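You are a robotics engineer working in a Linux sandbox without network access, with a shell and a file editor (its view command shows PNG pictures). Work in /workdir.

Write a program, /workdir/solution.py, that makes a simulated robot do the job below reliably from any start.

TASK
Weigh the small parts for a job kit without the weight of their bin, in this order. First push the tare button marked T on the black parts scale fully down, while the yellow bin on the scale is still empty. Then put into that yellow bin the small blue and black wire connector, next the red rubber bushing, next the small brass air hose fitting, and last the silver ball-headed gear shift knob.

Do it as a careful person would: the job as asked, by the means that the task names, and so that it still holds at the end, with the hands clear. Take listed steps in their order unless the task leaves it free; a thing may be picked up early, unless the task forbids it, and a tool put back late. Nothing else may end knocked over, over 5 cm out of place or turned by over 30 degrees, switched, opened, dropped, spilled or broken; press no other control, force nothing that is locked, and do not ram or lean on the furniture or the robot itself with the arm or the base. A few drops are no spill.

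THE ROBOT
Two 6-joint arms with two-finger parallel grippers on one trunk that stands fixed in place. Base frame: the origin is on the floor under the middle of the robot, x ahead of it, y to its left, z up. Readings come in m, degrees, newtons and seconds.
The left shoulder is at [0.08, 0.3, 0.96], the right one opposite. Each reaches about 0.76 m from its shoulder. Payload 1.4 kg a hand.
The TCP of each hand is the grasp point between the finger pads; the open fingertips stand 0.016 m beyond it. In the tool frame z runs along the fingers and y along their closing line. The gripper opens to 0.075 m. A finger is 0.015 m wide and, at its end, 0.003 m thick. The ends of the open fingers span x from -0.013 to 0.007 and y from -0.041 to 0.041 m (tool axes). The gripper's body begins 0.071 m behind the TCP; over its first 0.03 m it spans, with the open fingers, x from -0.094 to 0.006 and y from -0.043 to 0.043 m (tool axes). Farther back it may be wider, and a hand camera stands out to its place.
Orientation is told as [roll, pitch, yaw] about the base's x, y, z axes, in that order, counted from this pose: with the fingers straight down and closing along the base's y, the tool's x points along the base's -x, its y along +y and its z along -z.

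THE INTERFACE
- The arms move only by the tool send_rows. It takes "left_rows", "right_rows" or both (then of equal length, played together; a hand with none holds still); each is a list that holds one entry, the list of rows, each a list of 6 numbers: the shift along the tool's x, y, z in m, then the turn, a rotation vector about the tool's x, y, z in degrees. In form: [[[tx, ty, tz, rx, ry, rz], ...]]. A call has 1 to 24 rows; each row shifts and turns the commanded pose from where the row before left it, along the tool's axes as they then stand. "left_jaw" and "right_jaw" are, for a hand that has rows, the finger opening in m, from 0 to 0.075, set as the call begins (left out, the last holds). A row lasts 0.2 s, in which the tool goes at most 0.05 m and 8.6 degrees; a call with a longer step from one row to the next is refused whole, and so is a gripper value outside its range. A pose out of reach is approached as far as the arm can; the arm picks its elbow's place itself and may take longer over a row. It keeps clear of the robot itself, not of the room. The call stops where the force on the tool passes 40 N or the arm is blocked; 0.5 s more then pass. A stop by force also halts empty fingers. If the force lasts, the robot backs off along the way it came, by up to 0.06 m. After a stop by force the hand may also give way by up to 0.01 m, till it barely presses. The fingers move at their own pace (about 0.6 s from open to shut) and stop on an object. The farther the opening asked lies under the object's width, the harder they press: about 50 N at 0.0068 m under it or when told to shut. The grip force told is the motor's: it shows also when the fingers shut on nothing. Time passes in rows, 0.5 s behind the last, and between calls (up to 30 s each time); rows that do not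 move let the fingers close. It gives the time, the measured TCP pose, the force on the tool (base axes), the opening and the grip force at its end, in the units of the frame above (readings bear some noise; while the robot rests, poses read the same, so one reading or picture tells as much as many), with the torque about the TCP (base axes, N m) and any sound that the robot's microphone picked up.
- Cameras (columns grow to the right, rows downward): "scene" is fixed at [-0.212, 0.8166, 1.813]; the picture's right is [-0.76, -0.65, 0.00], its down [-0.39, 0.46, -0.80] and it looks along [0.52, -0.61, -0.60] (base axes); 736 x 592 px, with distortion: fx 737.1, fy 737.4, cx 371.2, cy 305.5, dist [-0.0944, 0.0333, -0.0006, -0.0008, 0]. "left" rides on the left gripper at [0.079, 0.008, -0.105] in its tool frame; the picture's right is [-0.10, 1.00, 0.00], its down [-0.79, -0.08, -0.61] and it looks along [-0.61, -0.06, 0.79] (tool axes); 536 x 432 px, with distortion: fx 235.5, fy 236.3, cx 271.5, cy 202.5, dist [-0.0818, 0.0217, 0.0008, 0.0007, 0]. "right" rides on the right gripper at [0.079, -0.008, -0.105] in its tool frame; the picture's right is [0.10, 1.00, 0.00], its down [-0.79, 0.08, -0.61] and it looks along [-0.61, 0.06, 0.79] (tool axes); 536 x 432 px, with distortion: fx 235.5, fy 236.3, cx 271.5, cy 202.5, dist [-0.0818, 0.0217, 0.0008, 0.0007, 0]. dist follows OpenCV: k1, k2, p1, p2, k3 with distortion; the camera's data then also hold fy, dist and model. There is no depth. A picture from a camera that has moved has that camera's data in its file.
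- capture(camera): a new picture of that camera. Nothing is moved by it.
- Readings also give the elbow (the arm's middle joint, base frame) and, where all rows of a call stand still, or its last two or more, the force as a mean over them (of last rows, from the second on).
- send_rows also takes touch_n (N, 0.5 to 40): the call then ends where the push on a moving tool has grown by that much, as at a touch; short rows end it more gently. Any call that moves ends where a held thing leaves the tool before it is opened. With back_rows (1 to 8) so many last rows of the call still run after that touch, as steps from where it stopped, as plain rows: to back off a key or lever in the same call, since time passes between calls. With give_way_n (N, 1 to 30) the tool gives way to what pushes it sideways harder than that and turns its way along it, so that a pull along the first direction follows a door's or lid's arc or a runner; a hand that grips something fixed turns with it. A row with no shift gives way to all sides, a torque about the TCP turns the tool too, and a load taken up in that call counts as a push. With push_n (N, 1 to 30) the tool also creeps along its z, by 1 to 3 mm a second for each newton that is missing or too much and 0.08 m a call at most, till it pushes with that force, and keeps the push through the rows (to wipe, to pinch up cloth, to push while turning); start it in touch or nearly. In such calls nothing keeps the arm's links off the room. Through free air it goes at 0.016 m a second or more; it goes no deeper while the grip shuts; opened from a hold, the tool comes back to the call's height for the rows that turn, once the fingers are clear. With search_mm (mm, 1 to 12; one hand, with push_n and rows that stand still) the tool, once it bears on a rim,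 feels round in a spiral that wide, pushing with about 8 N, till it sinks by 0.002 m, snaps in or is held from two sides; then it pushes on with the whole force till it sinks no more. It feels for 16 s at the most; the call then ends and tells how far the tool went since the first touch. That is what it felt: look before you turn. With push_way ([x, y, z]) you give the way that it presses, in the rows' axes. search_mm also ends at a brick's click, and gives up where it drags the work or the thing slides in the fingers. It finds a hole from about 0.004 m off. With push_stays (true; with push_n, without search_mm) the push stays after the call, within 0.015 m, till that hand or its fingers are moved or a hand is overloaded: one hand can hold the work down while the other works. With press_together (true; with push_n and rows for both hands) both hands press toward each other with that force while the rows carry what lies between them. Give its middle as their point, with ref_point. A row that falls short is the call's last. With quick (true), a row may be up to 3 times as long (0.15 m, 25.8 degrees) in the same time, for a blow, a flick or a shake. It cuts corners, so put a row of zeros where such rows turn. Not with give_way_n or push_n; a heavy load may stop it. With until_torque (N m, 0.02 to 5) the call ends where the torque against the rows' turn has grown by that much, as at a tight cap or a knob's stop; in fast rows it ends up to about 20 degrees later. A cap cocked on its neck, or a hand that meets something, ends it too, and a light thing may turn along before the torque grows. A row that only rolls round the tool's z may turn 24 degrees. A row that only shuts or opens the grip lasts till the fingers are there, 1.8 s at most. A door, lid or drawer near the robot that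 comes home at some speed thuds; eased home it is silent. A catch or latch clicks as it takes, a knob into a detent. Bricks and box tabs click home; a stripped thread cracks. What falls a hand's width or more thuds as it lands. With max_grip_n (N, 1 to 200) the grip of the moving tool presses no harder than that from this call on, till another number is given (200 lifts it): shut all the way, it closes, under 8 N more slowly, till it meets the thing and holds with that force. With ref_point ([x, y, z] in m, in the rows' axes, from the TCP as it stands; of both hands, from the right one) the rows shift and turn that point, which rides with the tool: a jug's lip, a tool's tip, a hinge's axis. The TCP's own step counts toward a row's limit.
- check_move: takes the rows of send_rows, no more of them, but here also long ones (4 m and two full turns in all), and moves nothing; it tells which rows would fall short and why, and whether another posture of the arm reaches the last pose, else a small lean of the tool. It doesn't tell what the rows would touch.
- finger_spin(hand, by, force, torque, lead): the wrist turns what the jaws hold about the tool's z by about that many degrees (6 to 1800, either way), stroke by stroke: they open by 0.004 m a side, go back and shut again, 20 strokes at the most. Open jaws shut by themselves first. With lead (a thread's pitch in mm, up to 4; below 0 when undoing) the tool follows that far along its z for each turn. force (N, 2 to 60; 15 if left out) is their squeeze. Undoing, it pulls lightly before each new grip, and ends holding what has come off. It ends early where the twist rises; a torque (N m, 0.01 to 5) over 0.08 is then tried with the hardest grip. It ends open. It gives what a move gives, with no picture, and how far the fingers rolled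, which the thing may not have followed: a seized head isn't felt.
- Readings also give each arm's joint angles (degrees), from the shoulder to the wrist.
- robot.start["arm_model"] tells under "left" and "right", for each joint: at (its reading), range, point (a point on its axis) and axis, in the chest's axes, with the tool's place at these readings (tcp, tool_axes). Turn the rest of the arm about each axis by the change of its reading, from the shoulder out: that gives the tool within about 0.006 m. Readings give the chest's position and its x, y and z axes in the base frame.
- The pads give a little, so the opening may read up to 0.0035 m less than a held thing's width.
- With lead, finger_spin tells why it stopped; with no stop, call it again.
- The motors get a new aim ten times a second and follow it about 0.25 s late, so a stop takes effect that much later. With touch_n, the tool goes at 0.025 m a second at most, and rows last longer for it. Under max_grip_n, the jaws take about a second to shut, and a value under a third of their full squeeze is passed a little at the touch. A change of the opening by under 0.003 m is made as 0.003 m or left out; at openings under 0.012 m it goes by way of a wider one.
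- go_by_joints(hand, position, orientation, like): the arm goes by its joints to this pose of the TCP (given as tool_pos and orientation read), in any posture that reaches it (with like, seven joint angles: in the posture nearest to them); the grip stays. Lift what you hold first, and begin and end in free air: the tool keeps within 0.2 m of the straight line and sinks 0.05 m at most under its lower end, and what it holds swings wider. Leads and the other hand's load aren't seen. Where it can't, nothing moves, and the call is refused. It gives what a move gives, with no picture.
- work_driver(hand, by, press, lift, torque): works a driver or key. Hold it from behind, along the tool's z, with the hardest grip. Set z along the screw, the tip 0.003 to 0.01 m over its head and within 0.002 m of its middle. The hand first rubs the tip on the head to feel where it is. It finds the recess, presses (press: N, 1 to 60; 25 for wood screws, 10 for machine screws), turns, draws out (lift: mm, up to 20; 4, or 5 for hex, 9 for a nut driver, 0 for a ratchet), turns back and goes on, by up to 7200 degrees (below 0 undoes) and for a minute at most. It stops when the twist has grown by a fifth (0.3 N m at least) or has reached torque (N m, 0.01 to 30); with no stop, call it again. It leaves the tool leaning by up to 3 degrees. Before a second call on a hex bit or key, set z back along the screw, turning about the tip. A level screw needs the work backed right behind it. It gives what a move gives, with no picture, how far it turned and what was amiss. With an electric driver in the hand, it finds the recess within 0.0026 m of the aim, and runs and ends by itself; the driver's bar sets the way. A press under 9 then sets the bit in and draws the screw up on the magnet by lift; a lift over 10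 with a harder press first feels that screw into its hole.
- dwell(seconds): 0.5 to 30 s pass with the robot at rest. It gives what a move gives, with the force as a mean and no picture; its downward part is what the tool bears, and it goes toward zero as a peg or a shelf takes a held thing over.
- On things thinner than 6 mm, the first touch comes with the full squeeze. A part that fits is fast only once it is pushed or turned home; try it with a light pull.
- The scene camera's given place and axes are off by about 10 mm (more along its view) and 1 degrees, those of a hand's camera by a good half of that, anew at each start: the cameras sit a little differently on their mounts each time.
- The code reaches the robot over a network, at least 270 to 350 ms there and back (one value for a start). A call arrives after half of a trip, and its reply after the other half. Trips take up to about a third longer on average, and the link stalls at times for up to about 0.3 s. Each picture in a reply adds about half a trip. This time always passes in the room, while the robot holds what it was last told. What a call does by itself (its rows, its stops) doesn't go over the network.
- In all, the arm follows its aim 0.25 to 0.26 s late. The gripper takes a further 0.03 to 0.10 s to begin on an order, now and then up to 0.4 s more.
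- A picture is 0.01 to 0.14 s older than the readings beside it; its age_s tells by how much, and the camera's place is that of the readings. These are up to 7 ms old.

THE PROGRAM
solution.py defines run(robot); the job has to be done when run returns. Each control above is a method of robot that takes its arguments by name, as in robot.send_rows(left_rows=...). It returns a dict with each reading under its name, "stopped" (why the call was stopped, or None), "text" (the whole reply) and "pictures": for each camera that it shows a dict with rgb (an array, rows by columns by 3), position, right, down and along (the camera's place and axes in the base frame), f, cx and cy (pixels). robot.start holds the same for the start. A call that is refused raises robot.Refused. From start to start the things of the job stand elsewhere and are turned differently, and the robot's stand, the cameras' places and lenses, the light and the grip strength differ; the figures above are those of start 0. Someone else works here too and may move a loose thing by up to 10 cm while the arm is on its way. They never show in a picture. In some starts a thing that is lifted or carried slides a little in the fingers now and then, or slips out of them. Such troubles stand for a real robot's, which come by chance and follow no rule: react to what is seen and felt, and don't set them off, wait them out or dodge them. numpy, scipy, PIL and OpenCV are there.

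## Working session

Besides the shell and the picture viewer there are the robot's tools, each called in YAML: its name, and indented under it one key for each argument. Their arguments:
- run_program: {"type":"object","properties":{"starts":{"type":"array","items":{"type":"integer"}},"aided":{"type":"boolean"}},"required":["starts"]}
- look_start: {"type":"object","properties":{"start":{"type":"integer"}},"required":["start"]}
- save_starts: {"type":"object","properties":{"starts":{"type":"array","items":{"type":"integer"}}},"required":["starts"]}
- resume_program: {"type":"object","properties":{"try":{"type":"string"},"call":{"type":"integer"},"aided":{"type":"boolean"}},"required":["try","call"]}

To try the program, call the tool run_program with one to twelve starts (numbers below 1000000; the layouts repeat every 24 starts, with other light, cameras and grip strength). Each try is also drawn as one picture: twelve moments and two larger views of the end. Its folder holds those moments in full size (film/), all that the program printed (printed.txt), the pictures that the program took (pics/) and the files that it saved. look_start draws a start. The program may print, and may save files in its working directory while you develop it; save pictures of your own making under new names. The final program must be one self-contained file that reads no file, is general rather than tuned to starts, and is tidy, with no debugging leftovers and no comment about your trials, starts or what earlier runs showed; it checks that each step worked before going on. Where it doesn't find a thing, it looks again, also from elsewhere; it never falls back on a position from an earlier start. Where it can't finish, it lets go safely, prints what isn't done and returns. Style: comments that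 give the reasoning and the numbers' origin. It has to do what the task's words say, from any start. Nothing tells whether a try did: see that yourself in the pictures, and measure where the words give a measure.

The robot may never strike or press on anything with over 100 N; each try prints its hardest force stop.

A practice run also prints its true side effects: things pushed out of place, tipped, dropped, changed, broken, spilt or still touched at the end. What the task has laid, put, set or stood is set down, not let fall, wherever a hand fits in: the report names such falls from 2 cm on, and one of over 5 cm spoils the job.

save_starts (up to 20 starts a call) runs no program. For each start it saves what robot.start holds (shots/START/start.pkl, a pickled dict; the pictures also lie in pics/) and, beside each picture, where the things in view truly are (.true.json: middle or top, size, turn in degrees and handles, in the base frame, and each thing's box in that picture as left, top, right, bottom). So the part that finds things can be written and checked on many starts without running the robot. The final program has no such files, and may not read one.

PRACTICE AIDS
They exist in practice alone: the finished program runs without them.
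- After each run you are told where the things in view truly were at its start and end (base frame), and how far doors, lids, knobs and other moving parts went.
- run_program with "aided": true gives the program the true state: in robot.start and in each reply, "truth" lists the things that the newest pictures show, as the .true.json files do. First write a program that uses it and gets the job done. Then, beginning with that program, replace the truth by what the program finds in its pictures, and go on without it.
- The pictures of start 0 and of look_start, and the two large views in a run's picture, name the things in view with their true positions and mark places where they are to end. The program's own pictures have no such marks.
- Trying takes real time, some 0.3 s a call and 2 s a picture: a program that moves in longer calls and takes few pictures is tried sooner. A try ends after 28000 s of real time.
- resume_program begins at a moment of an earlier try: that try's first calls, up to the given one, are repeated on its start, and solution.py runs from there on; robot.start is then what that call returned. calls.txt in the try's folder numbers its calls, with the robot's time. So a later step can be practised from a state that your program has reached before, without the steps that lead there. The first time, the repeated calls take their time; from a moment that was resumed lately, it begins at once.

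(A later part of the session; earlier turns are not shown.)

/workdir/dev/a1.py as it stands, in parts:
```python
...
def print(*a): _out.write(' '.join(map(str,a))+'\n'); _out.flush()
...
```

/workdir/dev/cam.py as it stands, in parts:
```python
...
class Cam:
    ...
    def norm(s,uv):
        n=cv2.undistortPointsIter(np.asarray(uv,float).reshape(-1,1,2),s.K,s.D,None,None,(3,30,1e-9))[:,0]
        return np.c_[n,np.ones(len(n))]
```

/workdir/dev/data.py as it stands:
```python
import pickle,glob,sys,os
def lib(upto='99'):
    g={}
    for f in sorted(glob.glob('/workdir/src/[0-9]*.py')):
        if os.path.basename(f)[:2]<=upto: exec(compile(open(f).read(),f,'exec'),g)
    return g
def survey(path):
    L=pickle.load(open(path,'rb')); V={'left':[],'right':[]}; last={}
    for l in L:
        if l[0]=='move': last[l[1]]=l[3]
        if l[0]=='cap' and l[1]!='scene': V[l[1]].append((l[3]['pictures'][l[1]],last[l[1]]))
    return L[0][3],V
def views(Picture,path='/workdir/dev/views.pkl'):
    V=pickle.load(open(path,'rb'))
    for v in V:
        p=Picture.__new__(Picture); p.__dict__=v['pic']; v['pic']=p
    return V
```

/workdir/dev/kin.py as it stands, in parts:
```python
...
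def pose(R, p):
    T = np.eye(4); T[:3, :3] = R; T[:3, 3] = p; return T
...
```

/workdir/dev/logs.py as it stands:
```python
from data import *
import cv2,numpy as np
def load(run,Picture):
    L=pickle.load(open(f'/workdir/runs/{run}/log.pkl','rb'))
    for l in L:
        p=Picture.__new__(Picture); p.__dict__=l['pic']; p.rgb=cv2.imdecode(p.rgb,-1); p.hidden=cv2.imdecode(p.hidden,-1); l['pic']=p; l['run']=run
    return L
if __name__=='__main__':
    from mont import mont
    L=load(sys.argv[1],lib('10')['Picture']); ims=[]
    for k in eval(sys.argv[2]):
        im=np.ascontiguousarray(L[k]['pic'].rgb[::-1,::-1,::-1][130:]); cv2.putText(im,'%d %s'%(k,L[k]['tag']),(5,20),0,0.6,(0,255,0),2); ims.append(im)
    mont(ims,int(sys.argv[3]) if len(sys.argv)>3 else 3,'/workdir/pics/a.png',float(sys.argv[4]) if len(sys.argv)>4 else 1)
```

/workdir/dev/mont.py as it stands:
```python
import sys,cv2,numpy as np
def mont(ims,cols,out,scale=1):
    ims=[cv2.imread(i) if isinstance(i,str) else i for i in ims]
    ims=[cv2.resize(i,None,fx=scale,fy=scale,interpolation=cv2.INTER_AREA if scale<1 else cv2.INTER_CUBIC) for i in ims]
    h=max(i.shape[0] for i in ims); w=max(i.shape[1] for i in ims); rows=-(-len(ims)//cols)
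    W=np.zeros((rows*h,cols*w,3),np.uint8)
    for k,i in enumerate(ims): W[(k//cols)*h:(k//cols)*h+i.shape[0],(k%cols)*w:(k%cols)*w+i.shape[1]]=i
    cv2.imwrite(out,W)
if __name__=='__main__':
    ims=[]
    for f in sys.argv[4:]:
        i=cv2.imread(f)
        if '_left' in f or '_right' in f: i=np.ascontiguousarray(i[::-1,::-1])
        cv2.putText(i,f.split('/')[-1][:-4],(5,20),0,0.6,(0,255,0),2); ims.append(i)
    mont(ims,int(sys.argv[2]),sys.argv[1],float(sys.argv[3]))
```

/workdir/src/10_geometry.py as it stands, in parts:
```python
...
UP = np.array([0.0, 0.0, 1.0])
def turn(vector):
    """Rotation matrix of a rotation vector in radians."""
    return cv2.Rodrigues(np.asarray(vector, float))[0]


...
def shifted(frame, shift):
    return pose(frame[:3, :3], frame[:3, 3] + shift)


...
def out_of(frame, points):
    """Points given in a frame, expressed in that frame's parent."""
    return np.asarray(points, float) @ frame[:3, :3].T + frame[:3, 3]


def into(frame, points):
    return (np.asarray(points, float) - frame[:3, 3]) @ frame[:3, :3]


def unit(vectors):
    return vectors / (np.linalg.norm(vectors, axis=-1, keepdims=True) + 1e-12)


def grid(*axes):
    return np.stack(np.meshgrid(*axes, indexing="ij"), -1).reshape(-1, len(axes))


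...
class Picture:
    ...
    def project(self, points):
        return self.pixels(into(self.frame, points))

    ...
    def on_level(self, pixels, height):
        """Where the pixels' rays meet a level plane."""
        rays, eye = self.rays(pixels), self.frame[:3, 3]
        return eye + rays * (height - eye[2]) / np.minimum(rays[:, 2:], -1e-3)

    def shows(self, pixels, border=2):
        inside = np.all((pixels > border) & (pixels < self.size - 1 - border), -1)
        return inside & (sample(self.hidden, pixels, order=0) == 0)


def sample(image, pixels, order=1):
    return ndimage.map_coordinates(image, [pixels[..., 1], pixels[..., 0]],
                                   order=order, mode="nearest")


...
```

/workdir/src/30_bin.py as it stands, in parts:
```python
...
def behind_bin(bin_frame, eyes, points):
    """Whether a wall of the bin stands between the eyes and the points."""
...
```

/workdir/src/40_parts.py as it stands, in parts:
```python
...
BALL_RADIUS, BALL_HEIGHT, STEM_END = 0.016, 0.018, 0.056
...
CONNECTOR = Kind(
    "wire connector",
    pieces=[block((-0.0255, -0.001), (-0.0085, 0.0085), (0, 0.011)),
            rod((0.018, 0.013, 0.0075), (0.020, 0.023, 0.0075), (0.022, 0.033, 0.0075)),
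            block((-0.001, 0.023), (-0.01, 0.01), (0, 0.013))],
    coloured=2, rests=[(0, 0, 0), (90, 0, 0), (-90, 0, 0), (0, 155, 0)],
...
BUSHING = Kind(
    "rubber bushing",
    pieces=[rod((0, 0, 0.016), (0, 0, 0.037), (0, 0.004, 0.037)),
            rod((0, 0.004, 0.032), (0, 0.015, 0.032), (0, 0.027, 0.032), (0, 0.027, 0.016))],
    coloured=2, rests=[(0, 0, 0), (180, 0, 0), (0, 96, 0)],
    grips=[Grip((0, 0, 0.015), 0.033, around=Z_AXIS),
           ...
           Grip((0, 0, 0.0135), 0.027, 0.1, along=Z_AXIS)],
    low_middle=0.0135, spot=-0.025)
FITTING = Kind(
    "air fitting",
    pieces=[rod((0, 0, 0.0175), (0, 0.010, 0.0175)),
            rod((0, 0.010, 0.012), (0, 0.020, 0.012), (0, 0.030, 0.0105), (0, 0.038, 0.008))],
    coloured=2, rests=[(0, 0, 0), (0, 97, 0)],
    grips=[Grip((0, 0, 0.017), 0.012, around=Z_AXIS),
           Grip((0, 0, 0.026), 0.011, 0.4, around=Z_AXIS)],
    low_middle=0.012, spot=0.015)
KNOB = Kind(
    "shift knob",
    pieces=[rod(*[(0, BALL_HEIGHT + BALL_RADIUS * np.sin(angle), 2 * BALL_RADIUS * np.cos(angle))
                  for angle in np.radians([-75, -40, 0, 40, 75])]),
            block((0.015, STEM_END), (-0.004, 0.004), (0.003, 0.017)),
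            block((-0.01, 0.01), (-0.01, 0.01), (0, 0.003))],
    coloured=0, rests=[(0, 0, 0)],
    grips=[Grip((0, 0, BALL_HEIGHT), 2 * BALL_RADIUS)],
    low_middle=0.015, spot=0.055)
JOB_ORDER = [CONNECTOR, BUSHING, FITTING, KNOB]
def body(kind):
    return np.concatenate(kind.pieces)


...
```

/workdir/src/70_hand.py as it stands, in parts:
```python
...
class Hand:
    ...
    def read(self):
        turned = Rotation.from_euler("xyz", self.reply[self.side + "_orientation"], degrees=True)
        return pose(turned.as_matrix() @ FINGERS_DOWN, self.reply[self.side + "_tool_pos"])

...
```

View /workdir/pics/a.png

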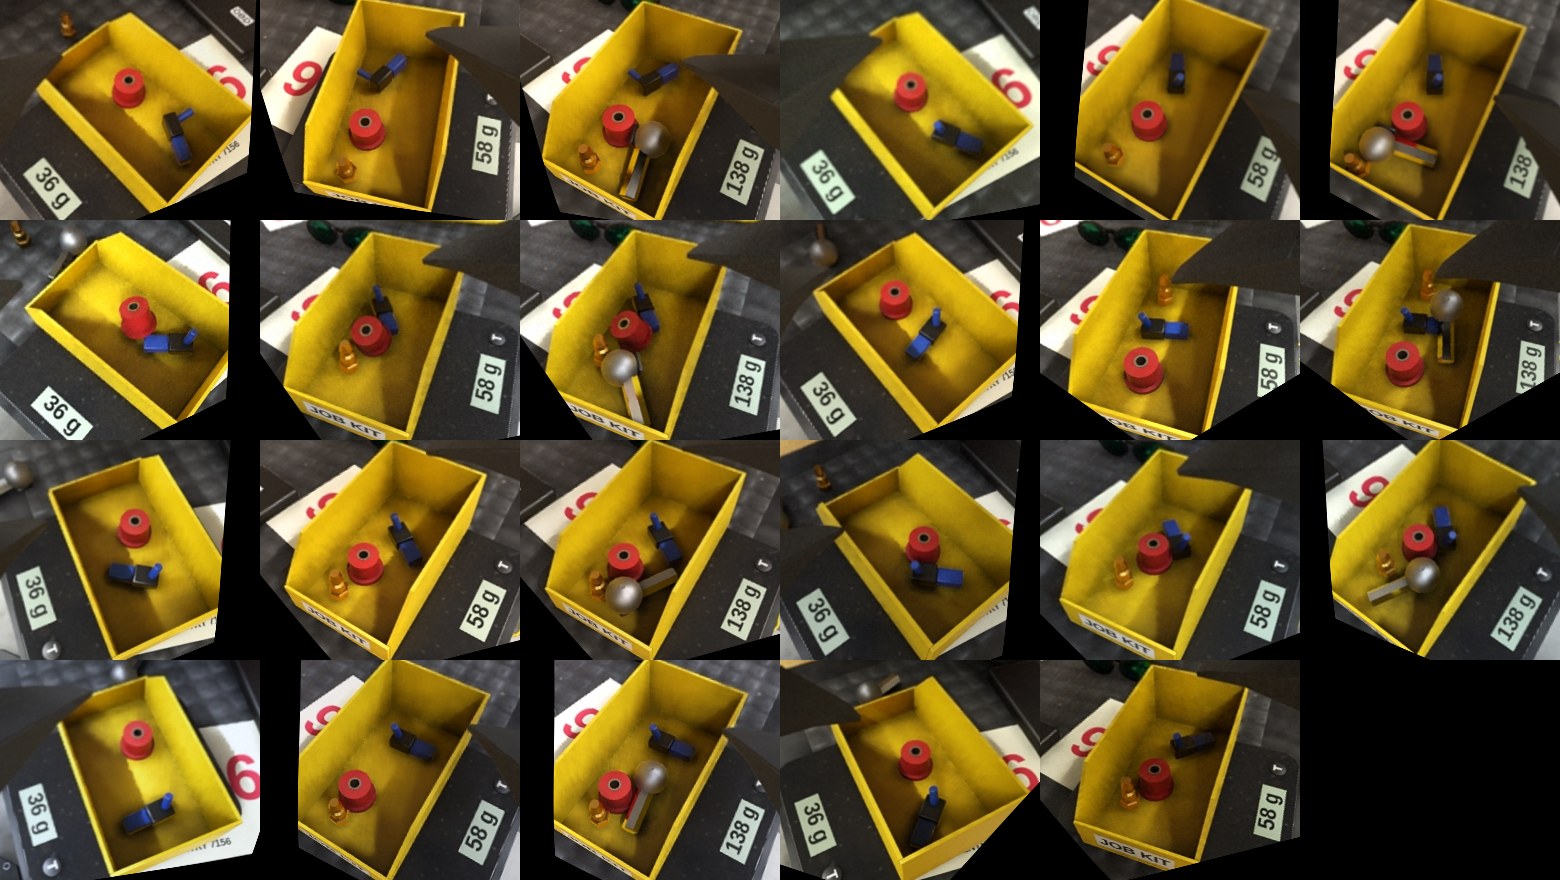

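```bash
cd /workdir/dev && cat > corpus.py <<'EOF'
from logs import *
NAMES={'wire connector':'wire connector','rubber bushing':'sway bar bushing','air fitting':'air fitting','shift knob':'shift knob'}
def corpus(Picture,pats=('007_*','008_*'),survey_too=True):
    if survey_too:
        for v in views(Picture):
            v['tag']='survey%d'%v['k']; v['run']=v['run'].split('/')[2]; v['i']=v['k']; yield v
    for pat in pats:
        for r in sorted(glob.glob('/workdir/runs/'+pat)):
            for i,l in enumerate(load(r.split('/')[-1],Picture)): l['i']=i; yield l
def tframe(G,k,v):
    """true frame in the bin-anchored world of the log"""
    t=v['truth'].get(NAMES[k.name])
    if t is None: return None,None
    F=G['flat_pose'](*t['centre'][:2],t['foot_top_z'][0],np.radians(t['yaw']))
    if k.name=='shift knob': F=G['shifted'](F,-0.02*F[:3,0])
    b=v['truth']['parts bin']; TB=G['flat_pose'](*b['centre'][:2],G['PLATE'],np.radians(b['yaw']-180))
    return v['bin']@np.linalg.inv(TB)@F,t
EOF
cat > g6.py <<'EOF'
from corpus import *; G=lib('40'); globals().update(G)
from collections import defaultdict
S=defaultdict(list)
for v in corpus(Picture):
    pic=v['pic']
    if not v['tag'].startswith(('lookout','park','hover','inspect','survey0','survey1')): continue
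    hsv=cv2.cvtColor(pic.rgb,cv2.COLOR_RGB2HSV_FULL).astype(float); hsv[...,0]=((hsv[...,0]*360/256)+60)%360-60
    for k in JOB_ORDER:
        F,t=tframe(G,k,v)
        if F is None or t['tilt']>5: continue
        px=pic.project(out_of(F,body(k))); d=np.linalg.norm(F[:3,3]-pic.frame[:3,3])
        if not pic.shows(px).all() or d>0.36 or behind_bin(v['bin'],pic.frame[:3,3],out_of(F,body(k))).any(): continue
        m=np.zeros_like(pic.hidden)
        for piece in (k.pieces[:2] if k in(BUSHING,FITTING) else k.pieces[:1]): cv2.fillConvexPoly(m,cv2.convexHull(pic.project(out_of(F,piece)).round().astype(np.int32)),1)
        inner=cv2.erode(m,np.ones((5,5),np.uint8))>0; ring=(cv2.dilate(m,np.ones((15,15),np.uint8))>0)&~(cv2.dilate(m,np.ones((7,7),np.uint8))>0)
        if inner.sum()<8: continue
        where='bin' if F[2,3]>0.94 else 'wood' if np.median(hsv[ring][:,2])>130 else 'mat'
        S[k.name,where,'in'].append(np.percentile(hsv[inner],[15,50,85],axis=0)); S[k.name,where,'ring'].append(np.percentile(hsv[ring],[15,50,85],axis=0))
for key in sorted(S):
    a=np.array(S[key]); f=lambda c:'%4d %4d %4d %4d %4d'%(np.percentile(a[:,0,c],5),np.percentile(a[:,1,c],3),np.median(a[:,1,c]),np.percentile(a[:,1,c],97),np.percentile(a[:,2,c],95))
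    print('%-34s n%3d H %s | S %s | V %s'%(' '.join(key),len(a),f(0),f(1),f(2)))
EOF
python g6.py
```

```text
air fitting bin in                 n 14 H   29   32   34   40   44 | S  170  219  239  249  255 | V   74  105  122  163  190
air fitting bin ring               n 14 H    6   38   43   46   48 | S  115  216  232  240  253 | V   63   90  130  161  212
air fitting mat in                 n 13 H   31   33   35   37   44 | S  111  186  197  210  240 | V   39   64   77  131  181
air fitting mat ring               n 13 H    0   29   36  198  252 | S    5   13   35   70  140 | V   35   44   54   63  157
air fitting wood in                n 17 H   30   32   35   37   41 | S  131  198  218  226  239 | V   65   92  141  189  225
air fitting wood ring              n 17 H   35   35   40   45   70 | S   59  111  135  149  157 | V   34  144  202  242  251
rubber bushing bin in              n 20 H    0    1    4    5   25 | S  147  180  196  213  232 | V   59  104  164  187  215
rubber bushing bin ring            n 20 H   24   40   44   48   60 | S   59  216  231  239  246 | V   44   94  143  188  223
rubber bushing mat in              n 33 H   -2   -1    1    1    4 | S  173  198  205  214  223 | V   74   98  153  219  234
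rubber bushing mat ring            n 33 H   -2   23   29  240  260 | S    7   15   38   64  102 | V   26   39   62   98  138
shift knob bin in                  n  3 H   22   32   35   40  237 | S   10   47   63   64  152 | V   88  116  127  127  196
shift knob bin ring                n  3 H    5   36   40   42   46 | S  186  215  222  227  248 | V   31   57   77   83  135
shift knob mat in                  n 37 H  -21    1   37  239  261 | S    3    9   22   52   92 | V   33   56   95  121  201
shift knob mat ring                n 37 H    0   20   36  194  240 | S    6   18   38  118  201 | V   12   28   47   78  171
wire connector bin in              n 25 H   20   51  227  244  262 | S   54   76  134  173  216 | V   18   35   67  169  180
wire connector bin ring            n 25 H    5   37   40   46   50 | S   84  210  231  245  254 | V   28   57   82  124  186
wire connector mat in              n 41 H   39  220  223  226  229 | S   41  161  185  194  217 | V   49   70  173  253  255
wire connector mat ring            n 41 H    0   13   37  230  270 | S    4    9   22   49  125 | V   24   42   56   77   86
```

View /workdir/pics/a.png

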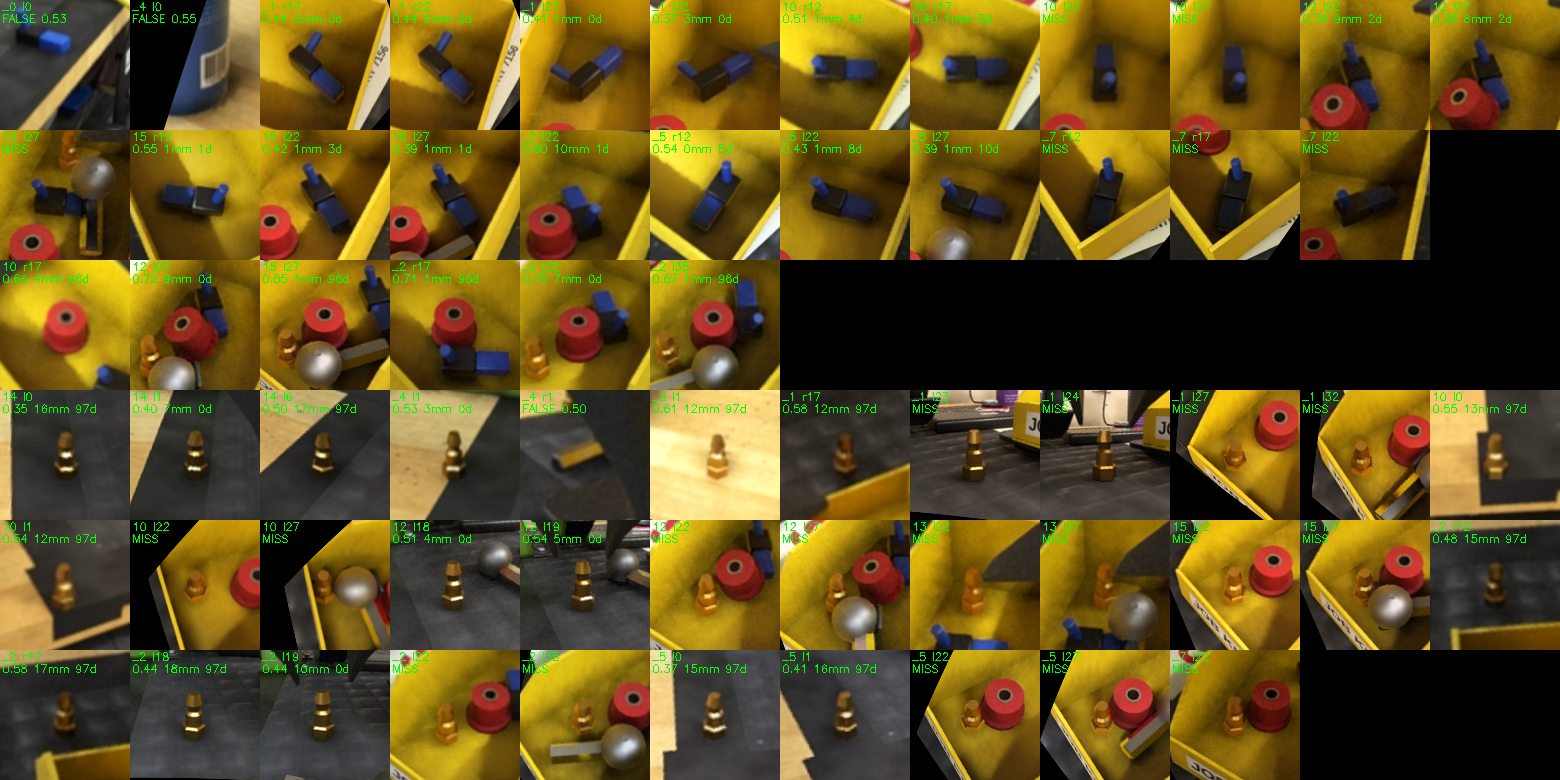

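```bash
cd /workdir
python - <<'EOF'
p='/workdir/src/50_vision.py'; s=open(p).read()
s=s[:s.index("def colour_mask(kind")]+'''def resting(kind, rest, x, y, yaw, level):
    """The frame of a part that lies in one of its ways, its pivot over x, y."""
    rotation = turn([0, 0, yaw]) @ turn(np.radians(rest))
    pivot = rotation @ kind.pivot
    return pose(rotation, [x - pivot[0], y - pivot[1], level - (kind.body @ rotation[2]).min()])


def likeness(kind, rgb, inside):
    """How much each pixel's colour is the part's, from 0 to 1.

    Measured hues (degrees) and saturations: bushing -2 to 5 and over 0.7; fitting
    30 to 40 and over 0.73; wood about 40 and 0.53; bin about 46 and 0.9. The
    connector has 220 to 230 and over 0.6, but inside the bin, where the light is
    yellow, it is only just bluer than red.
    """
    rgb = rgb.astype(np.float32)
    hue, saturation, value = cv2.split(cv2.cvtColor(rgb, cv2.COLOR_RGB2HSV))
    saturation = saturation * value / (value + 8)  # dark pixels are mostly noise

    def within(low, high, fade):
        off = abs((hue - (low + high) / 2 + 180) % 360 - 180) - (high - low) / 2
        return np.clip(1 - off / fade, 0, 1)

    if kind is CONNECTOR and inside:
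        return np.clip(0.4 + 2.5 * (rgb[..., 2] - rgb[..., 0]) / (value + 8), 0, 1)
    if kind is CONNECTOR:
        return within(218, 245, 12) * np.clip(saturation / 0.65, 0, 1)
    if kind is BUSHING:
        return within(-4, 8, 14) * np.clip(saturation / 0.4 - 0.8, 0, 1)
    return (within(26, 33, 12) if inside else within(27, 40, 12)) * np.clip(saturation / 0.8, 0, 1)


class Patch:
    """The surroundings of a spot in a picture, straightened, at 1 mm a pixel."""

    def __init__(self, picture, spot, bin_frame, half):
        self.eye, self.half = picture.frame[:3, 3], half
        self.distance = np.linalg.norm(spot - self.eye)
        toward = unit(spot - self.eye)
        right = unit(np.cross(toward, UP))
        self.axes = np.c_[right, np.cross(toward, right), toward]
        steps = np.arange(-half, half + 1) * 0.001
        plane = spot + steps[None, :, None] * right + steps[:, None, None] * self.axes[:, 1]
        source = picture.project(plane)
        self.rgb = cv2.remap(picture.rgb, source.astype(np.float32), None, cv2.INTER_LINEAR,
                             borderMode=cv2.BORDER_REPLICATE)
        self.shown = (picture.shows(source)
                      & ~behind_bin(bin_frame, self.eye, plane, 0.02)).astype(np.float32)

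    def pixels(self, points):
        local = (points - self.eye) @ self.axes
        return local[..., :2] / local[..., 2:] * self.distance * 1000 + self.half


class ColourPatch(Patch):
    """Judges a pose by how well the part's outline covers its colour."""

    def __init__(self, kind, picture, spot, bin_frame):
        super().__init__(picture, spot, bin_frame, 45)
        self.kind = kind
        like = likeness(kind, self.rgb, in_bin(bin_frame, spot))
        # Wood and bin are somewhat like brass, so the surroundings set the zero.
        ground = cv2.medianBlur((like * 255).astype(np.uint8), 75 if kind is BUSHING else 51) / 255
        like = np.clip(2 * (like - ground) / (1.05 - ground) - 0.4, 0, 1).astype(np.float32)
        # Closing bridges the highlights on brass and the bushing's bore.
        gap = cv2.getStructuringElement(cv2.MORPH_ELLIPSE, (kind.gap, kind.gap))
        like = cv2.morphologyEx(like, cv2.MORPH_OPEN, np.ones((2, 2), np.uint8))
        self.evidence = cv2.morphologyEx(like, cv2.MORPH_CLOSE, gap) * self.shown

    def match(self, frame):
        # Nearer pieces cover farther ones.
        image = np.zeros(self.shown.shape, np.uint8)
        pieces = [out_of(frame, piece) for piece in self.kind.pieces]
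        for k in np.argsort([-np.linalg.norm(piece.mean(0) - self.eye) for piece in pieces]):
            hull = cv2.convexHull((self.pixels(pieces[k]) * 16).astype(np.int32))
            cv2.fillConvexPoly(image, hull, 255 * int(k < self.kind.coloured), cv2.LINE_8, 4)
        painted = image / np.float32(255)
        common = np.vdot(painted, self.evidence)
        # A third of what is out of sight counts as amiss, so glimpses rank low.
        expected = (2 * np.vdot(painted, self.shown) + painted.sum()) / 3
        return common / (self.evidence.sum() + expected - common + 1)


def edge_field(rgb):
    """Per pixel, the direction of the edge as a doubled angle (cosine, sine), with
    a length from 0 (no edge) to 1. It hardly depends on brightness or contrast."""
    image = cv2.GaussianBlur(np.log(rgb.astype(np.float32) + 20), (0, 0), 0.9)
    dx, dy = (cv2.Sobel(image, -1, *order, scale=1 / 8) for order in ((1, 0), (0, 1)))
    strength = (dx * dx + dy * dy).mean(2)
    scale = np.sqrt(strength + 1e-9) * (np.sqrt(strength) + 0.03)
    return (dx * dx - dy * dy).mean(2) / scale, (2 * dx * dy).mean(2) / scale


def edge_agreement(field, pixels, normals):
    x, y = normals[..., 0], normals[..., 1]
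    return sample(field[0], pixels) * (x * x - y * y) + sample(field[1], pixels) * 2 * x * y


def greyness(rgb):
    rgb = rgb.astype(np.float32)
    return np.clip(2 - 4 * np.ptp(rgb, axis=-1) / (rgb.max(-1) + 8), 0, 1)


CIRCLE = np.c_[np.cos(np.arange(24) * np.pi / 12), np.sin(np.arange(24) * np.pi / 12)]


class KnobPatch(Patch):
    """Judges a pose of the knob, which mirrors its surroundings, by its edges."""

    def __init__(self, _, picture, spot, bin_frame):
        super().__init__(picture, spot, bin_frame, 70)
        self.field = [part * self.shown for part in edge_field(self.rgb)]
        self.grey = greyness(self.rgb)

    def match(self, frame):
        centre = self.pixels(out_of(frame, KNOB.pivot))
        radius = BALL_RADIUS * 1000
        ball = edge_agreement(self.field, centre + radius * CIRCLE, CIRCLE).mean()
        ball *= sample(self.grey, centre + 0.5 * radius * CIRCLE).mean()
        corners = cv2.convexHull(self.pixels(out_of(frame, KNOB.pieces[1])).astype(np.float32))[:, 0]
        sides = np.roll(corners, -1, 0) - corners
        points = corners + np.linspace(0.05, 0.95, 8)[:, None, None] * sides
        weight = np.linalg.norm(sides, axis=1) * (np.linalg.norm(points - centre, axis=2) > radius + 2)
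        stem = edge_agreement(self.field, points, unit(sides[:, ::-1] * [1, -1]))
        # The added weight keeps a stem that would lie hidden from scoring by luck.
        return 0.7 * ball + 0.5 * (stem * weight).sum() / (weight.sum() + 200)


def patch_of(kind, picture, spot, bin_frame):
    return (KnobPatch if kind is KNOB else ColourPatch)(kind, picture, spot, bin_frame)


def climb(function, start, steps):
    """A local maximum, as (value, place)."""
    fit = minimize(lambda trial: -function(start + trial * steps), np.zeros(len(steps)),
                   method="Nelder-Mead", options={
                       "initial_simplex": np.eye(len(steps) + 1, len(steps), -1),
                       "xatol": 0.1, "fatol": 0.003})
    return -fit.fun, start + fit.x * steps


Sighting = namedtuple("Sighting", "match frame")


def fit_part(kind, pictures, spot, bin_frame):
    """The resting pose near a spot that agrees best with all the pictures."""
    patches = [patch_of(kind, picture, spot, bin_frame) for picture in pictures]
    level = support(bin_frame, spot)
    shifts = [(0, 0)] if kind is KNOB else grid(*[[-0.012, 0, 0.012]] * 2)
    fits = []
    for rest in kind.rests:
        def match(place, rest=rest):
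            frame = resting(kind, rest, *place, level)
            return np.mean([patch.match(frame) for patch in patches])

        yaws = np.radians(np.arange(0, 360, 8 if kind is KNOB else 24))
        starts = [max((np.r_[spot[:2] + shift, yaw] for shift in shifts), key=match) for yaw in yaws]
        for start in sorted(starts, key=match)[-3:]:
            value, place = climb(match, start, np.array([0.003, 0.003, 0.15]))
            # The first way of lying is the usual one, and wins a close race.
            fits.append(Sighting(value - 0.03 * (rest != kind.rests[0]),
                                 resting(kind, rest, *place, level)))
    return max(fits, key=lambda fit: fit.match)


def aim_at(kind, picture, frame, bin_frame):
    """The pose shifted, square to the line of sight, onto the part as pictured."""
    patch = patch_of(kind, picture, out_of(frame, kind.pivot), bin_frame)

    def match(shift):
        return patch.match(shifted(frame, patch.axes[:, :2] @ shift))

    start = max(grid(*[np.arange(-0.012, 0.0121, 0.002)] * 2), key=match)
    value, shift = climb(match, start, np.array([0.001, 0.001]))
    return Sighting(value, shifted(frame, patch.axes[:, :2] @ shift))


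def coloured_spots(kind, picture, bin_frame):
    """Places of blobs that have the part's colour and about its size."""
    spots = []
    for inside in (False, True):
        mask = (likeness(kind, picture.rgb, inside) > (0.8 if kind is FITTING else 0.6))
        mask = cv2.morphologyEx((mask & (picture.hidden == 0)).astype(np.uint8), cv2.MORPH_CLOSE,
                                np.ones((3, 3), np.uint8))
        _, _, stats, middles = cv2.connectedComponentsWithStats(mask)
        for count, pixel in zip(stats[1:, cv2.CC_STAT_AREA], middles[1:]):
            for level in (BIN_FLOOR, PLATE, BENCH):
                spot = picture.on_level(pixel, level + 0.012)[0]
                if support(bin_frame, spot) >= level:
                    break
            area = count * (into(picture.frame, spot)[2] / picture.focal[0]) ** 2
            if (count > 12 and 0.4e-4 < area < 25e-4 and at_hand(bin_frame, spot)
                    and in_bin(bin_frame, spot) == inside
                    and not behind_bin(bin_frame, picture.frame[:3, 3], spot)):
                spots.append(spot)
    return spots


def ball_spots(picture, bin_frame):
    """The few places where a grey ball of the knob's size is likeliest to lie."""
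    xs, ys = np.arange(-0.15, 0.2, 0.003), np.arange(-0.5, 0.5, 0.003)
    spots = out_of(bin_frame, grid(xs, ys, [0]))
    spots[:, 2] = support(bin_frame, spots) + BALL_HEIGHT
    eye, score = picture.frame[:3, 3], np.zeros(len(spots))
    near = (picture.shows(picture.project(spots), 8) & ~behind_bin(bin_frame, eye, spots)
            & (np.linalg.norm(spots - eye, axis=1) < 0.45))
    toward = unit(spots[near] - eye)
    right = unit(np.cross(toward, UP))
    rim = BALL_RADIUS * CIRCLE @ np.stack([right, np.cross(toward, right)], 1)
    pixels, centres = picture.project(spots[near, None] + rim), picture.project(spots[near, None])
    field = [part * (picture.hidden == 0) for part in edge_field(picture.rgb)]
    score[near] = (edge_agreement(field, pixels, unit(pixels - centres)).mean(1)
                   * sample(greyness(picture.rgb), (pixels + centres) / 2).mean(1))
    peaks = score == ndimage.maximum_filter(score.reshape(len(xs), -1), 11).ravel()
    return [spots[k] for k in np.argsort(-score * peaks)[:4] if score[k] > 0.2]


def find_part(kind, picture, bin_frame):
    """All sightings of a part in one picture, the best first."""
    spots = (ball_spots(picture, bin_frame) if kind is KNOB
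             else coloured_spots(kind, picture, bin_frame))
    return sorted((fit_part(kind, [picture], spot, bin_frame) for spot in spots),
                  key=lambda sighting: -sighting.match)
'''
open(p,'w').write(s)
p='/workdir/src/40_parts.py'; s=open(p).read()
s=s.replace("low_middle, spot):\n        self.name","low_middle, spot, gap=1, pivot=None):\n        self.name").replace("self.grips, self.low_middle, self.spot = grips, low_middle, spot","self.grips, self.low_middle, self.spot, self.gap = grips, low_middle, spot, gap")
s=s.replace("self.body.max(0)) / 2\n","self.body.max(0)) / 2\n        self.pivot = self.middle if pivot is None else np.array(pivot)\n")
s=s.replace("spot=-0.025)","spot=-0.025, gap=17)").replace("spot=0.015)","spot=0.015, gap=7)").replace("spot=0.055)","spot=0.055, pivot=(0, 0, BALL_HEIGHT))").replace("coloured=0, rests=[(0, 0, 0)],","coloured=0, rests=[(0, 0, 0), (80, 0, 0), (-80, 0, 0)],")
open(p,'w').write(s)
p='/workdir/dev/t3.py'; s=open(p).read()
s=s.replace("r=find_knob(pic,B) if k is KNOB else find_coloured(k,pic,B); n+=1","r=[aim_at(k,pic,F,B)] if tag=='hover' else find_part(k,pic,B); n+=1")
s=s.replace("err=[np.linalg.norm((out_of(s.frame,k.middle)-c)[:2]) for s in r]","err=[np.linalg.norm((out_of(s.frame,k.middle)-c)[:3 if tag=='hover' else 2]) for s in r]")
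open(p,'w').write(s)
EOF
cd dev; cat > v.sh <<'EOF'
rm -f ../pics/bad?.png; for k in "$@"; do echo $k; done | xargs -P2 -I{} sh -c 'OMP_NUM_THREADS=1 python t3.py {} $PATS > /tmp/o{} 2>&1'; for k in "$@"; do echo "-- $k"; cat /tmp/o$k; done; python -c "
import cv2,numpy as np,glob
cv2.imwrite('../pics/a.png',np.vstack([cv2.imread(f) for f in sorted(glob.glob('../pics/bad?.png'))]))"
EOF
time sh v.sh 0 1 2 3
```

```text
-- 0
bench 41 match [0.69 0.74 0.83 0.88 0.88] mm [2.4 4.5 4.8] deg [3. 4. 8.]
false 4 match [0.25 0.25 0.28 0.37 0.39]
hover 22 match [0.68 0.69 0.82 0.85 0.86] mm [1.4 3.1 3.7] deg [0. 0. 0.]
bin 31 match [0.34 0.5  0.63 0.76 0.78] mm [ 2.1  6.5 12.2] deg [  3.   8. 131.]
s/pic 0.24 bad 5
-- 1
bench 28 match [0.88 0.93 0.94 0.95 0.96] mm [2.9 3.9 4.4] deg [0. 0. 0.]
false 63 match [0.09 0.12 0.34 0.5  0.7 ]
hover 20 match [0.86 0.9  0.94 0.96 0.96] mm [2.3 2.6 3. ] deg [0. 0. 0.]
bin 23 match [0.8  0.8  0.85 0.9  0.91] mm [2.9 7.6 9.4] deg [ 0. 96. 96.]
s/pic 0.14 bad 14
-- 2
bench 27 match [0.48 0.57 0.79 0.85 0.87] mm [1.6 3.8 4.5] deg [0. 0. 0.]
false 132 match [0.03 0.07 0.27 0.51 0.67]
hover 20 match [0.54 0.55 0.74 0.88 0.89] mm [0.8 2.5 3.3] deg [0. 0. 0.]
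bin 15 match [0.4  0.45 0.55 0.71 0.81] mm [2.  9.  9.2] deg [ 0.  0. 97.]
s/pic 0.15 bad 21
-- 3
false 410 match [0.18 0.25 0.34 0.42 0.48]
bench 35 match [0.37 0.4  0.6  0.68 0.7 ] mm [ 1.5  5.7 44. ] deg [  3.  10. 120.]
hover 23 match [0.42 0.48 0.6  0.67 0.69] mm [1.5 3.  4.3] deg [0. 0. 0.]
bin 7 match [0.   0.17 0.59 0.7  0.73] mm [ 3.1  9.4 10.7] deg [0. 1. 3.]
s/pic 0.68 bad 21
real	2m15.722s
user	2m52.191s
sys	0m3.691s
```

View /workdir/pics/a.png

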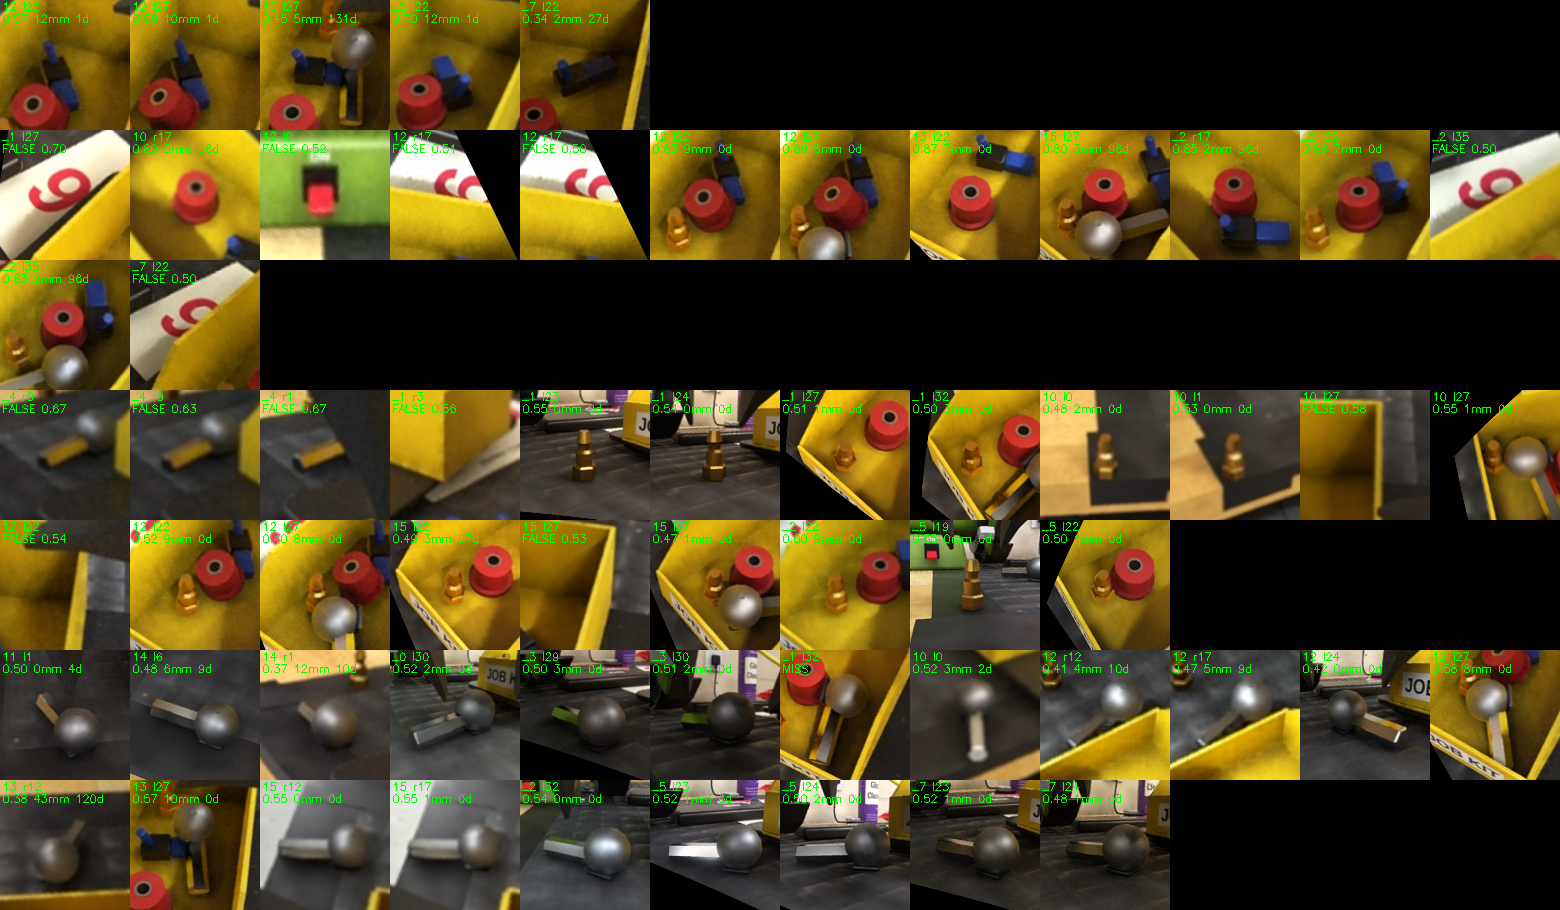

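```bash
cd /workdir && python - <<'EOF'
p='/workdir/src/50_vision.py'; s=open(p).read()
s=s.replace("        like = cv2.morphologyEx(like, cv2.MORPH_OPEN, np.ones((2, 2), np.uint8))\n","        like = cv2.morphologyEx(like, cv2.MORPH_OPEN, np.ones((3, 3), np.uint8))\n")
s=s.replace('''        return common / (self.evidence.sum() + expected - common + 1)
''','''        # Colour more than 10 mm off the outline belongs to other things.
        around = cv2.dilate(image, np.ones((21, 21), np.uint8)) > 0
        return common / (self.evidence[around].sum() + expected - common + 1)
''')
open(p,'w').write(s)
EOF
cd dev && cat > g7.py <<'EOF'
from corpus import *; G=lib('50'); globals().update(G)
from mont import mont
X=[];Y=[];I=[]
for v in corpus(Picture):
    pic=v['pic']; B=v['bin']; tag=v['tag'].split()[0]
    if tag not in('lookout','park','inspect','survey0','survey1','survey6','search') and v['tag']!='hover shift knob': continue
    if tag=='inspect' and v['side']=='right': continue
    F,t=tframe(G,KNOB,v)
    if F is None: continue
    c=out_of(F,KNOB.pivot); S=[s for s in ball_spots(pic,B) if np.linalg.norm((s-np.array(t['centre']))[:2])>0.05]; lab=[0]*len(S)
    if t['tilt']<5 and pic.shows(pic.project(out_of(F,KNOB.pieces[0]))).mean()>.9 and not behind_bin(B,pic.frame[:3,3],c) and np.linalg.norm(c-pic.frame[:3,3])<.4: S.append(c); lab.append(1)
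    for s,y in zip(S,lab):
        p=KnobPatch(None,pic,s,B); L=cv2.GaussianBlur(np.log(p.rgb.astype(np.float32).mean(2)+20),(0,0),1.2)
        cen=max(70+grid(*[np.arange(-5,5.1,1)]*2),key=lambda c:edge_agreement(p.field,c+16*CIRCLE,CIRCLE).mean()+edge_agreement(p.field,c+13*CIRCLE,CIRCLE).mean())
        ring=lambda r:sample(L,cen+r*16*CIRCLE); ea=lambda r:edge_agreement(p.field,cen+r*16*CIRCLE,CIRCLE).mean()
        X.append([ea(1),ea(.8),ea(.55),ea(1.2),sample(p.grey,cen+8*CIRCLE).mean(),np.tanh((ring(.35)-ring(.85))/.15).mean(),np.tanh((ring(.35)-ring(1.25))/.15).mean(),np.abs(np.roll(ring(.6),1)+np.roll(ring(.6),-1)-2*ring(.6)).mean(),np.median(p.rgb[62:78,62:78].max(2))]); Y.append(y); I.append(p.rgb[30:110,30:110,::-1].copy())
pickle.dump((X,Y,I),open('/tmp/kn.pkl','wb'))
X=np.array(X);Y=np.array(Y); np.set_printoptions(precision=2,suppress=True,linewidth=150)
print('e1 e.8 e.55 e1.2 grey dome out rough V',Y.sum(),len(Y))
print('true',np.percentile(X[Y==1],[0,5,50,95],axis=0)); print('false',np.percentile(X[Y==0],[5,50,95,100],axis=0))
EOF
python g7.py
```

```text
e1 e.8 e.55 e1.2 grey dome out rough V 57 472
true [[  0.1    0.28  -0.06  -0.2    0.74   0.45   0.01   0.02  42.  ]
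 [  0.3    0.39   0.21  -0.05   0.8    0.76   0.49   0.03  67.5 ]
 [  0.51   0.61   0.56   0.1    1.     1.     0.99   0.04 137.  ]
 [  0.61   0.69   0.69   0.23   1.     1.     1.     0.06 175.  ]]
false [[  0.16   0.1   -0.15  -0.02   0.85  -0.55  -0.75   0.01  26.7 ]
 [  0.26   0.23   0.     0.09   1.     0.11   0.13   0.03  61.  ]
 [  0.38   0.38   0.16   0.21   1.     0.59   0.87   0.19 210.85]
 [  0.47   0.54   0.56   0.38   1.     1.     1.     0.31 255.  ]]
```

```bash
cd /workdir && python - <<'EOF'
p='/workdir/src/50_vision.py'; s=open(p).read()
a=s.index("def edge_field(rgb)"); b=s.index("def patch_of(")
s=s[:a]+'''CIRCLE = np.c_[np.cos(np.arange(24) * np.pi / 12), np.sin(np.arange(24) * np.pi / 12)]


class Shading:
    """Cues for the knob, which mirrors its surroundings and has no fixed colour.
    They hardly depend on brightness or contrast."""

    def __init__(self, rgb, shown):
        rgb = rgb.astype(np.float32)
        image = cv2.GaussianBlur(np.log(rgb + 20), (0, 0), 0.9)
        dx, dy = (cv2.Sobel(image, -1, *order, scale=1 / 8) for order in ((1, 0), (0, 1)))
        slope = np.sqrt((dx * dx + dy * dy).mean(2)) + 1e-6
        # The slope's direction as a doubled angle, so that its sign drops out.
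        scale = shown / (slope * (slope + 0.03))
        self.cosine, self.sine = (dx * dx - dy * dy).mean(2) * scale, (2 * dx * dy).mean(2) * scale
        self.light = image.mean(2)
        self.grey = np.clip(2.2 - 4 * np.ptp(rgb, axis=2) / (rgb.max(2) + 8), 0, 1) * shown

    def edge(self, pixels, normals):
        """Near 1 on an edge with that normal, near -1 on one across it."""
        x, y = np.moveaxis(unit(normals), -1, 0)
        return sample(self.cosine, pixels) * (x * x - y * y) + sample(self.sine, pixels) * 2 * x * y

    def ball(self, centre, rim):
        """How much a circle, with rim as offsets from its centre, looks like the
        ball: grey, brightest in the middle, and shaded in rings."""
        rings = sum(self.edge(centre + share * rim, rim) for share in (1, 0.8, 0.55))
        dome = np.tanh((sample(self.light, centre + 0.35 * rim)
                        - sample(self.light, centre + 0.85 * rim)) / 0.15)
        return (rings + dome).mean(-1) / 3 * sample(self.grey, centre + 0.4 * rim).mean(-1)


class KnobPatch(Patch):
    """Judges a pose of the knob by its ball and by the edges of its stem."""

    def __init__(self, _, picture, spot, bin_frame):
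        super().__init__(picture, spot, bin_frame, 70)
        self.shading = Shading(self.rgb, self.shown)

    def match(self, frame):
        centre, radius = self.pixels(out_of(frame, KNOB.pivot)), BALL_RADIUS * 1000
        corners = cv2.convexHull(self.pixels(out_of(frame, KNOB.pieces[1])).astype(np.float32))[:, 0]
        sides = np.roll(corners, -1, 0) - corners
        points = corners + np.linspace(0.05, 0.95, 8)[:, None, None] * sides
        weight = np.linalg.norm(sides, axis=1) * (np.linalg.norm(points - centre, axis=2) > radius + 2)
        stem = self.shading.edge(points, sides[:, ::-1] * [1, -1])
        # The added weight keeps a stem that would lie hidden from scoring by luck.
        return (0.8 * self.shading.ball(centre, radius * CIRCLE)
                + 0.4 * (stem * weight).sum() / (weight.sum() + 200))


'''+s[b:]
a=s.index("    pixels, centres = picture.project(spots[near, None] + rim)"); b=s.index("    peaks = score ==")
s=s[:a]+'''    centres = picture.project(spots[near, None])
    score[near] = Shading(picture.rgb, picture.hidden == 0).ball(
        centres, picture.project(spots[near, None] + rim) - centres)
'''+s[b:]
s=s.replace("[:4] if score[k] > 0.2]","[:3] if score[k] > 0.33]")
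open(p,'w').write(s)
EOF
cd dev; time sh v.sh 0 1 2 3
```

```text
-- 0
bench 41 match [0.51 0.72 0.82 0.88 0.89] mm [ 1.6  3.3 39.3] deg [  3.   5. 175.]
false 5 match [0.24 0.24 0.25 0.63 0.69]
hover 22 match [0.67 0.68 0.81 0.85 0.86] mm [1.3 2.  3.8] deg [0. 0. 0.]
bin 31 match [0.33 0.5  0.63 0.76 0.79] mm [ 1.7  9.4 28.9] deg [  4.   8. 134.]
s/pic 0.27 bad 10
-- 1
bench 28 match [0.89 0.93 0.94 0.95 0.95] mm [1.3 2.2 2.9] deg [0. 0. 0.]
false 63 match [0.08 0.11 0.33 0.47 0.69]
hover 20 match [0.86 0.89 0.93 0.96 0.96] mm [1.  1.4 1.7] deg [0. 0. 0.]
bin 23 match [0.79 0.8  0.86 0.91 0.91] mm [1.9 7.4 9. ] deg [ 0. 96. 96.]
s/pic 0.15 bad 9
-- 2
bench 27 match [0.69 0.7  0.82 0.85 0.9 ] mm [2.2 3.  4.4] deg [0. 0. 0.]
false 133 match [0.   0.08 0.36 0.63 0.75]
hover 20 match [0.77 0.78 0.86 0.89 0.89] mm [1.7 2.5 3.5] deg [0. 0. 0.]
bin 15 match [0.63 0.7  0.82 0.9  0.91] mm [1.7 8.6 9.5] deg [0. 0. 0.]
s/pic 0.17 bad 29
-- 3
false 285 match [0.32 0.37 0.48 0.56 0.85]
bench 35 match [0.6  0.73 0.91 0.97 0.98] mm [ 2.2  5.1 37.2] deg [  4.   6. 145.]
hover 23 match [0.57 0.6  0.87 0.95 0.97] mm [2.1 3.5 6.1] deg [0. 0. 0.]
bin 7 match [0.76 0.77 0.91 0.98 0.99] mm [ 2.9 10.  15.5] deg [0. 3. 3.]
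s/pic 0.75 bad 107
real	2m29.654s
user	3m12.524s
sys	0m3.651s
```

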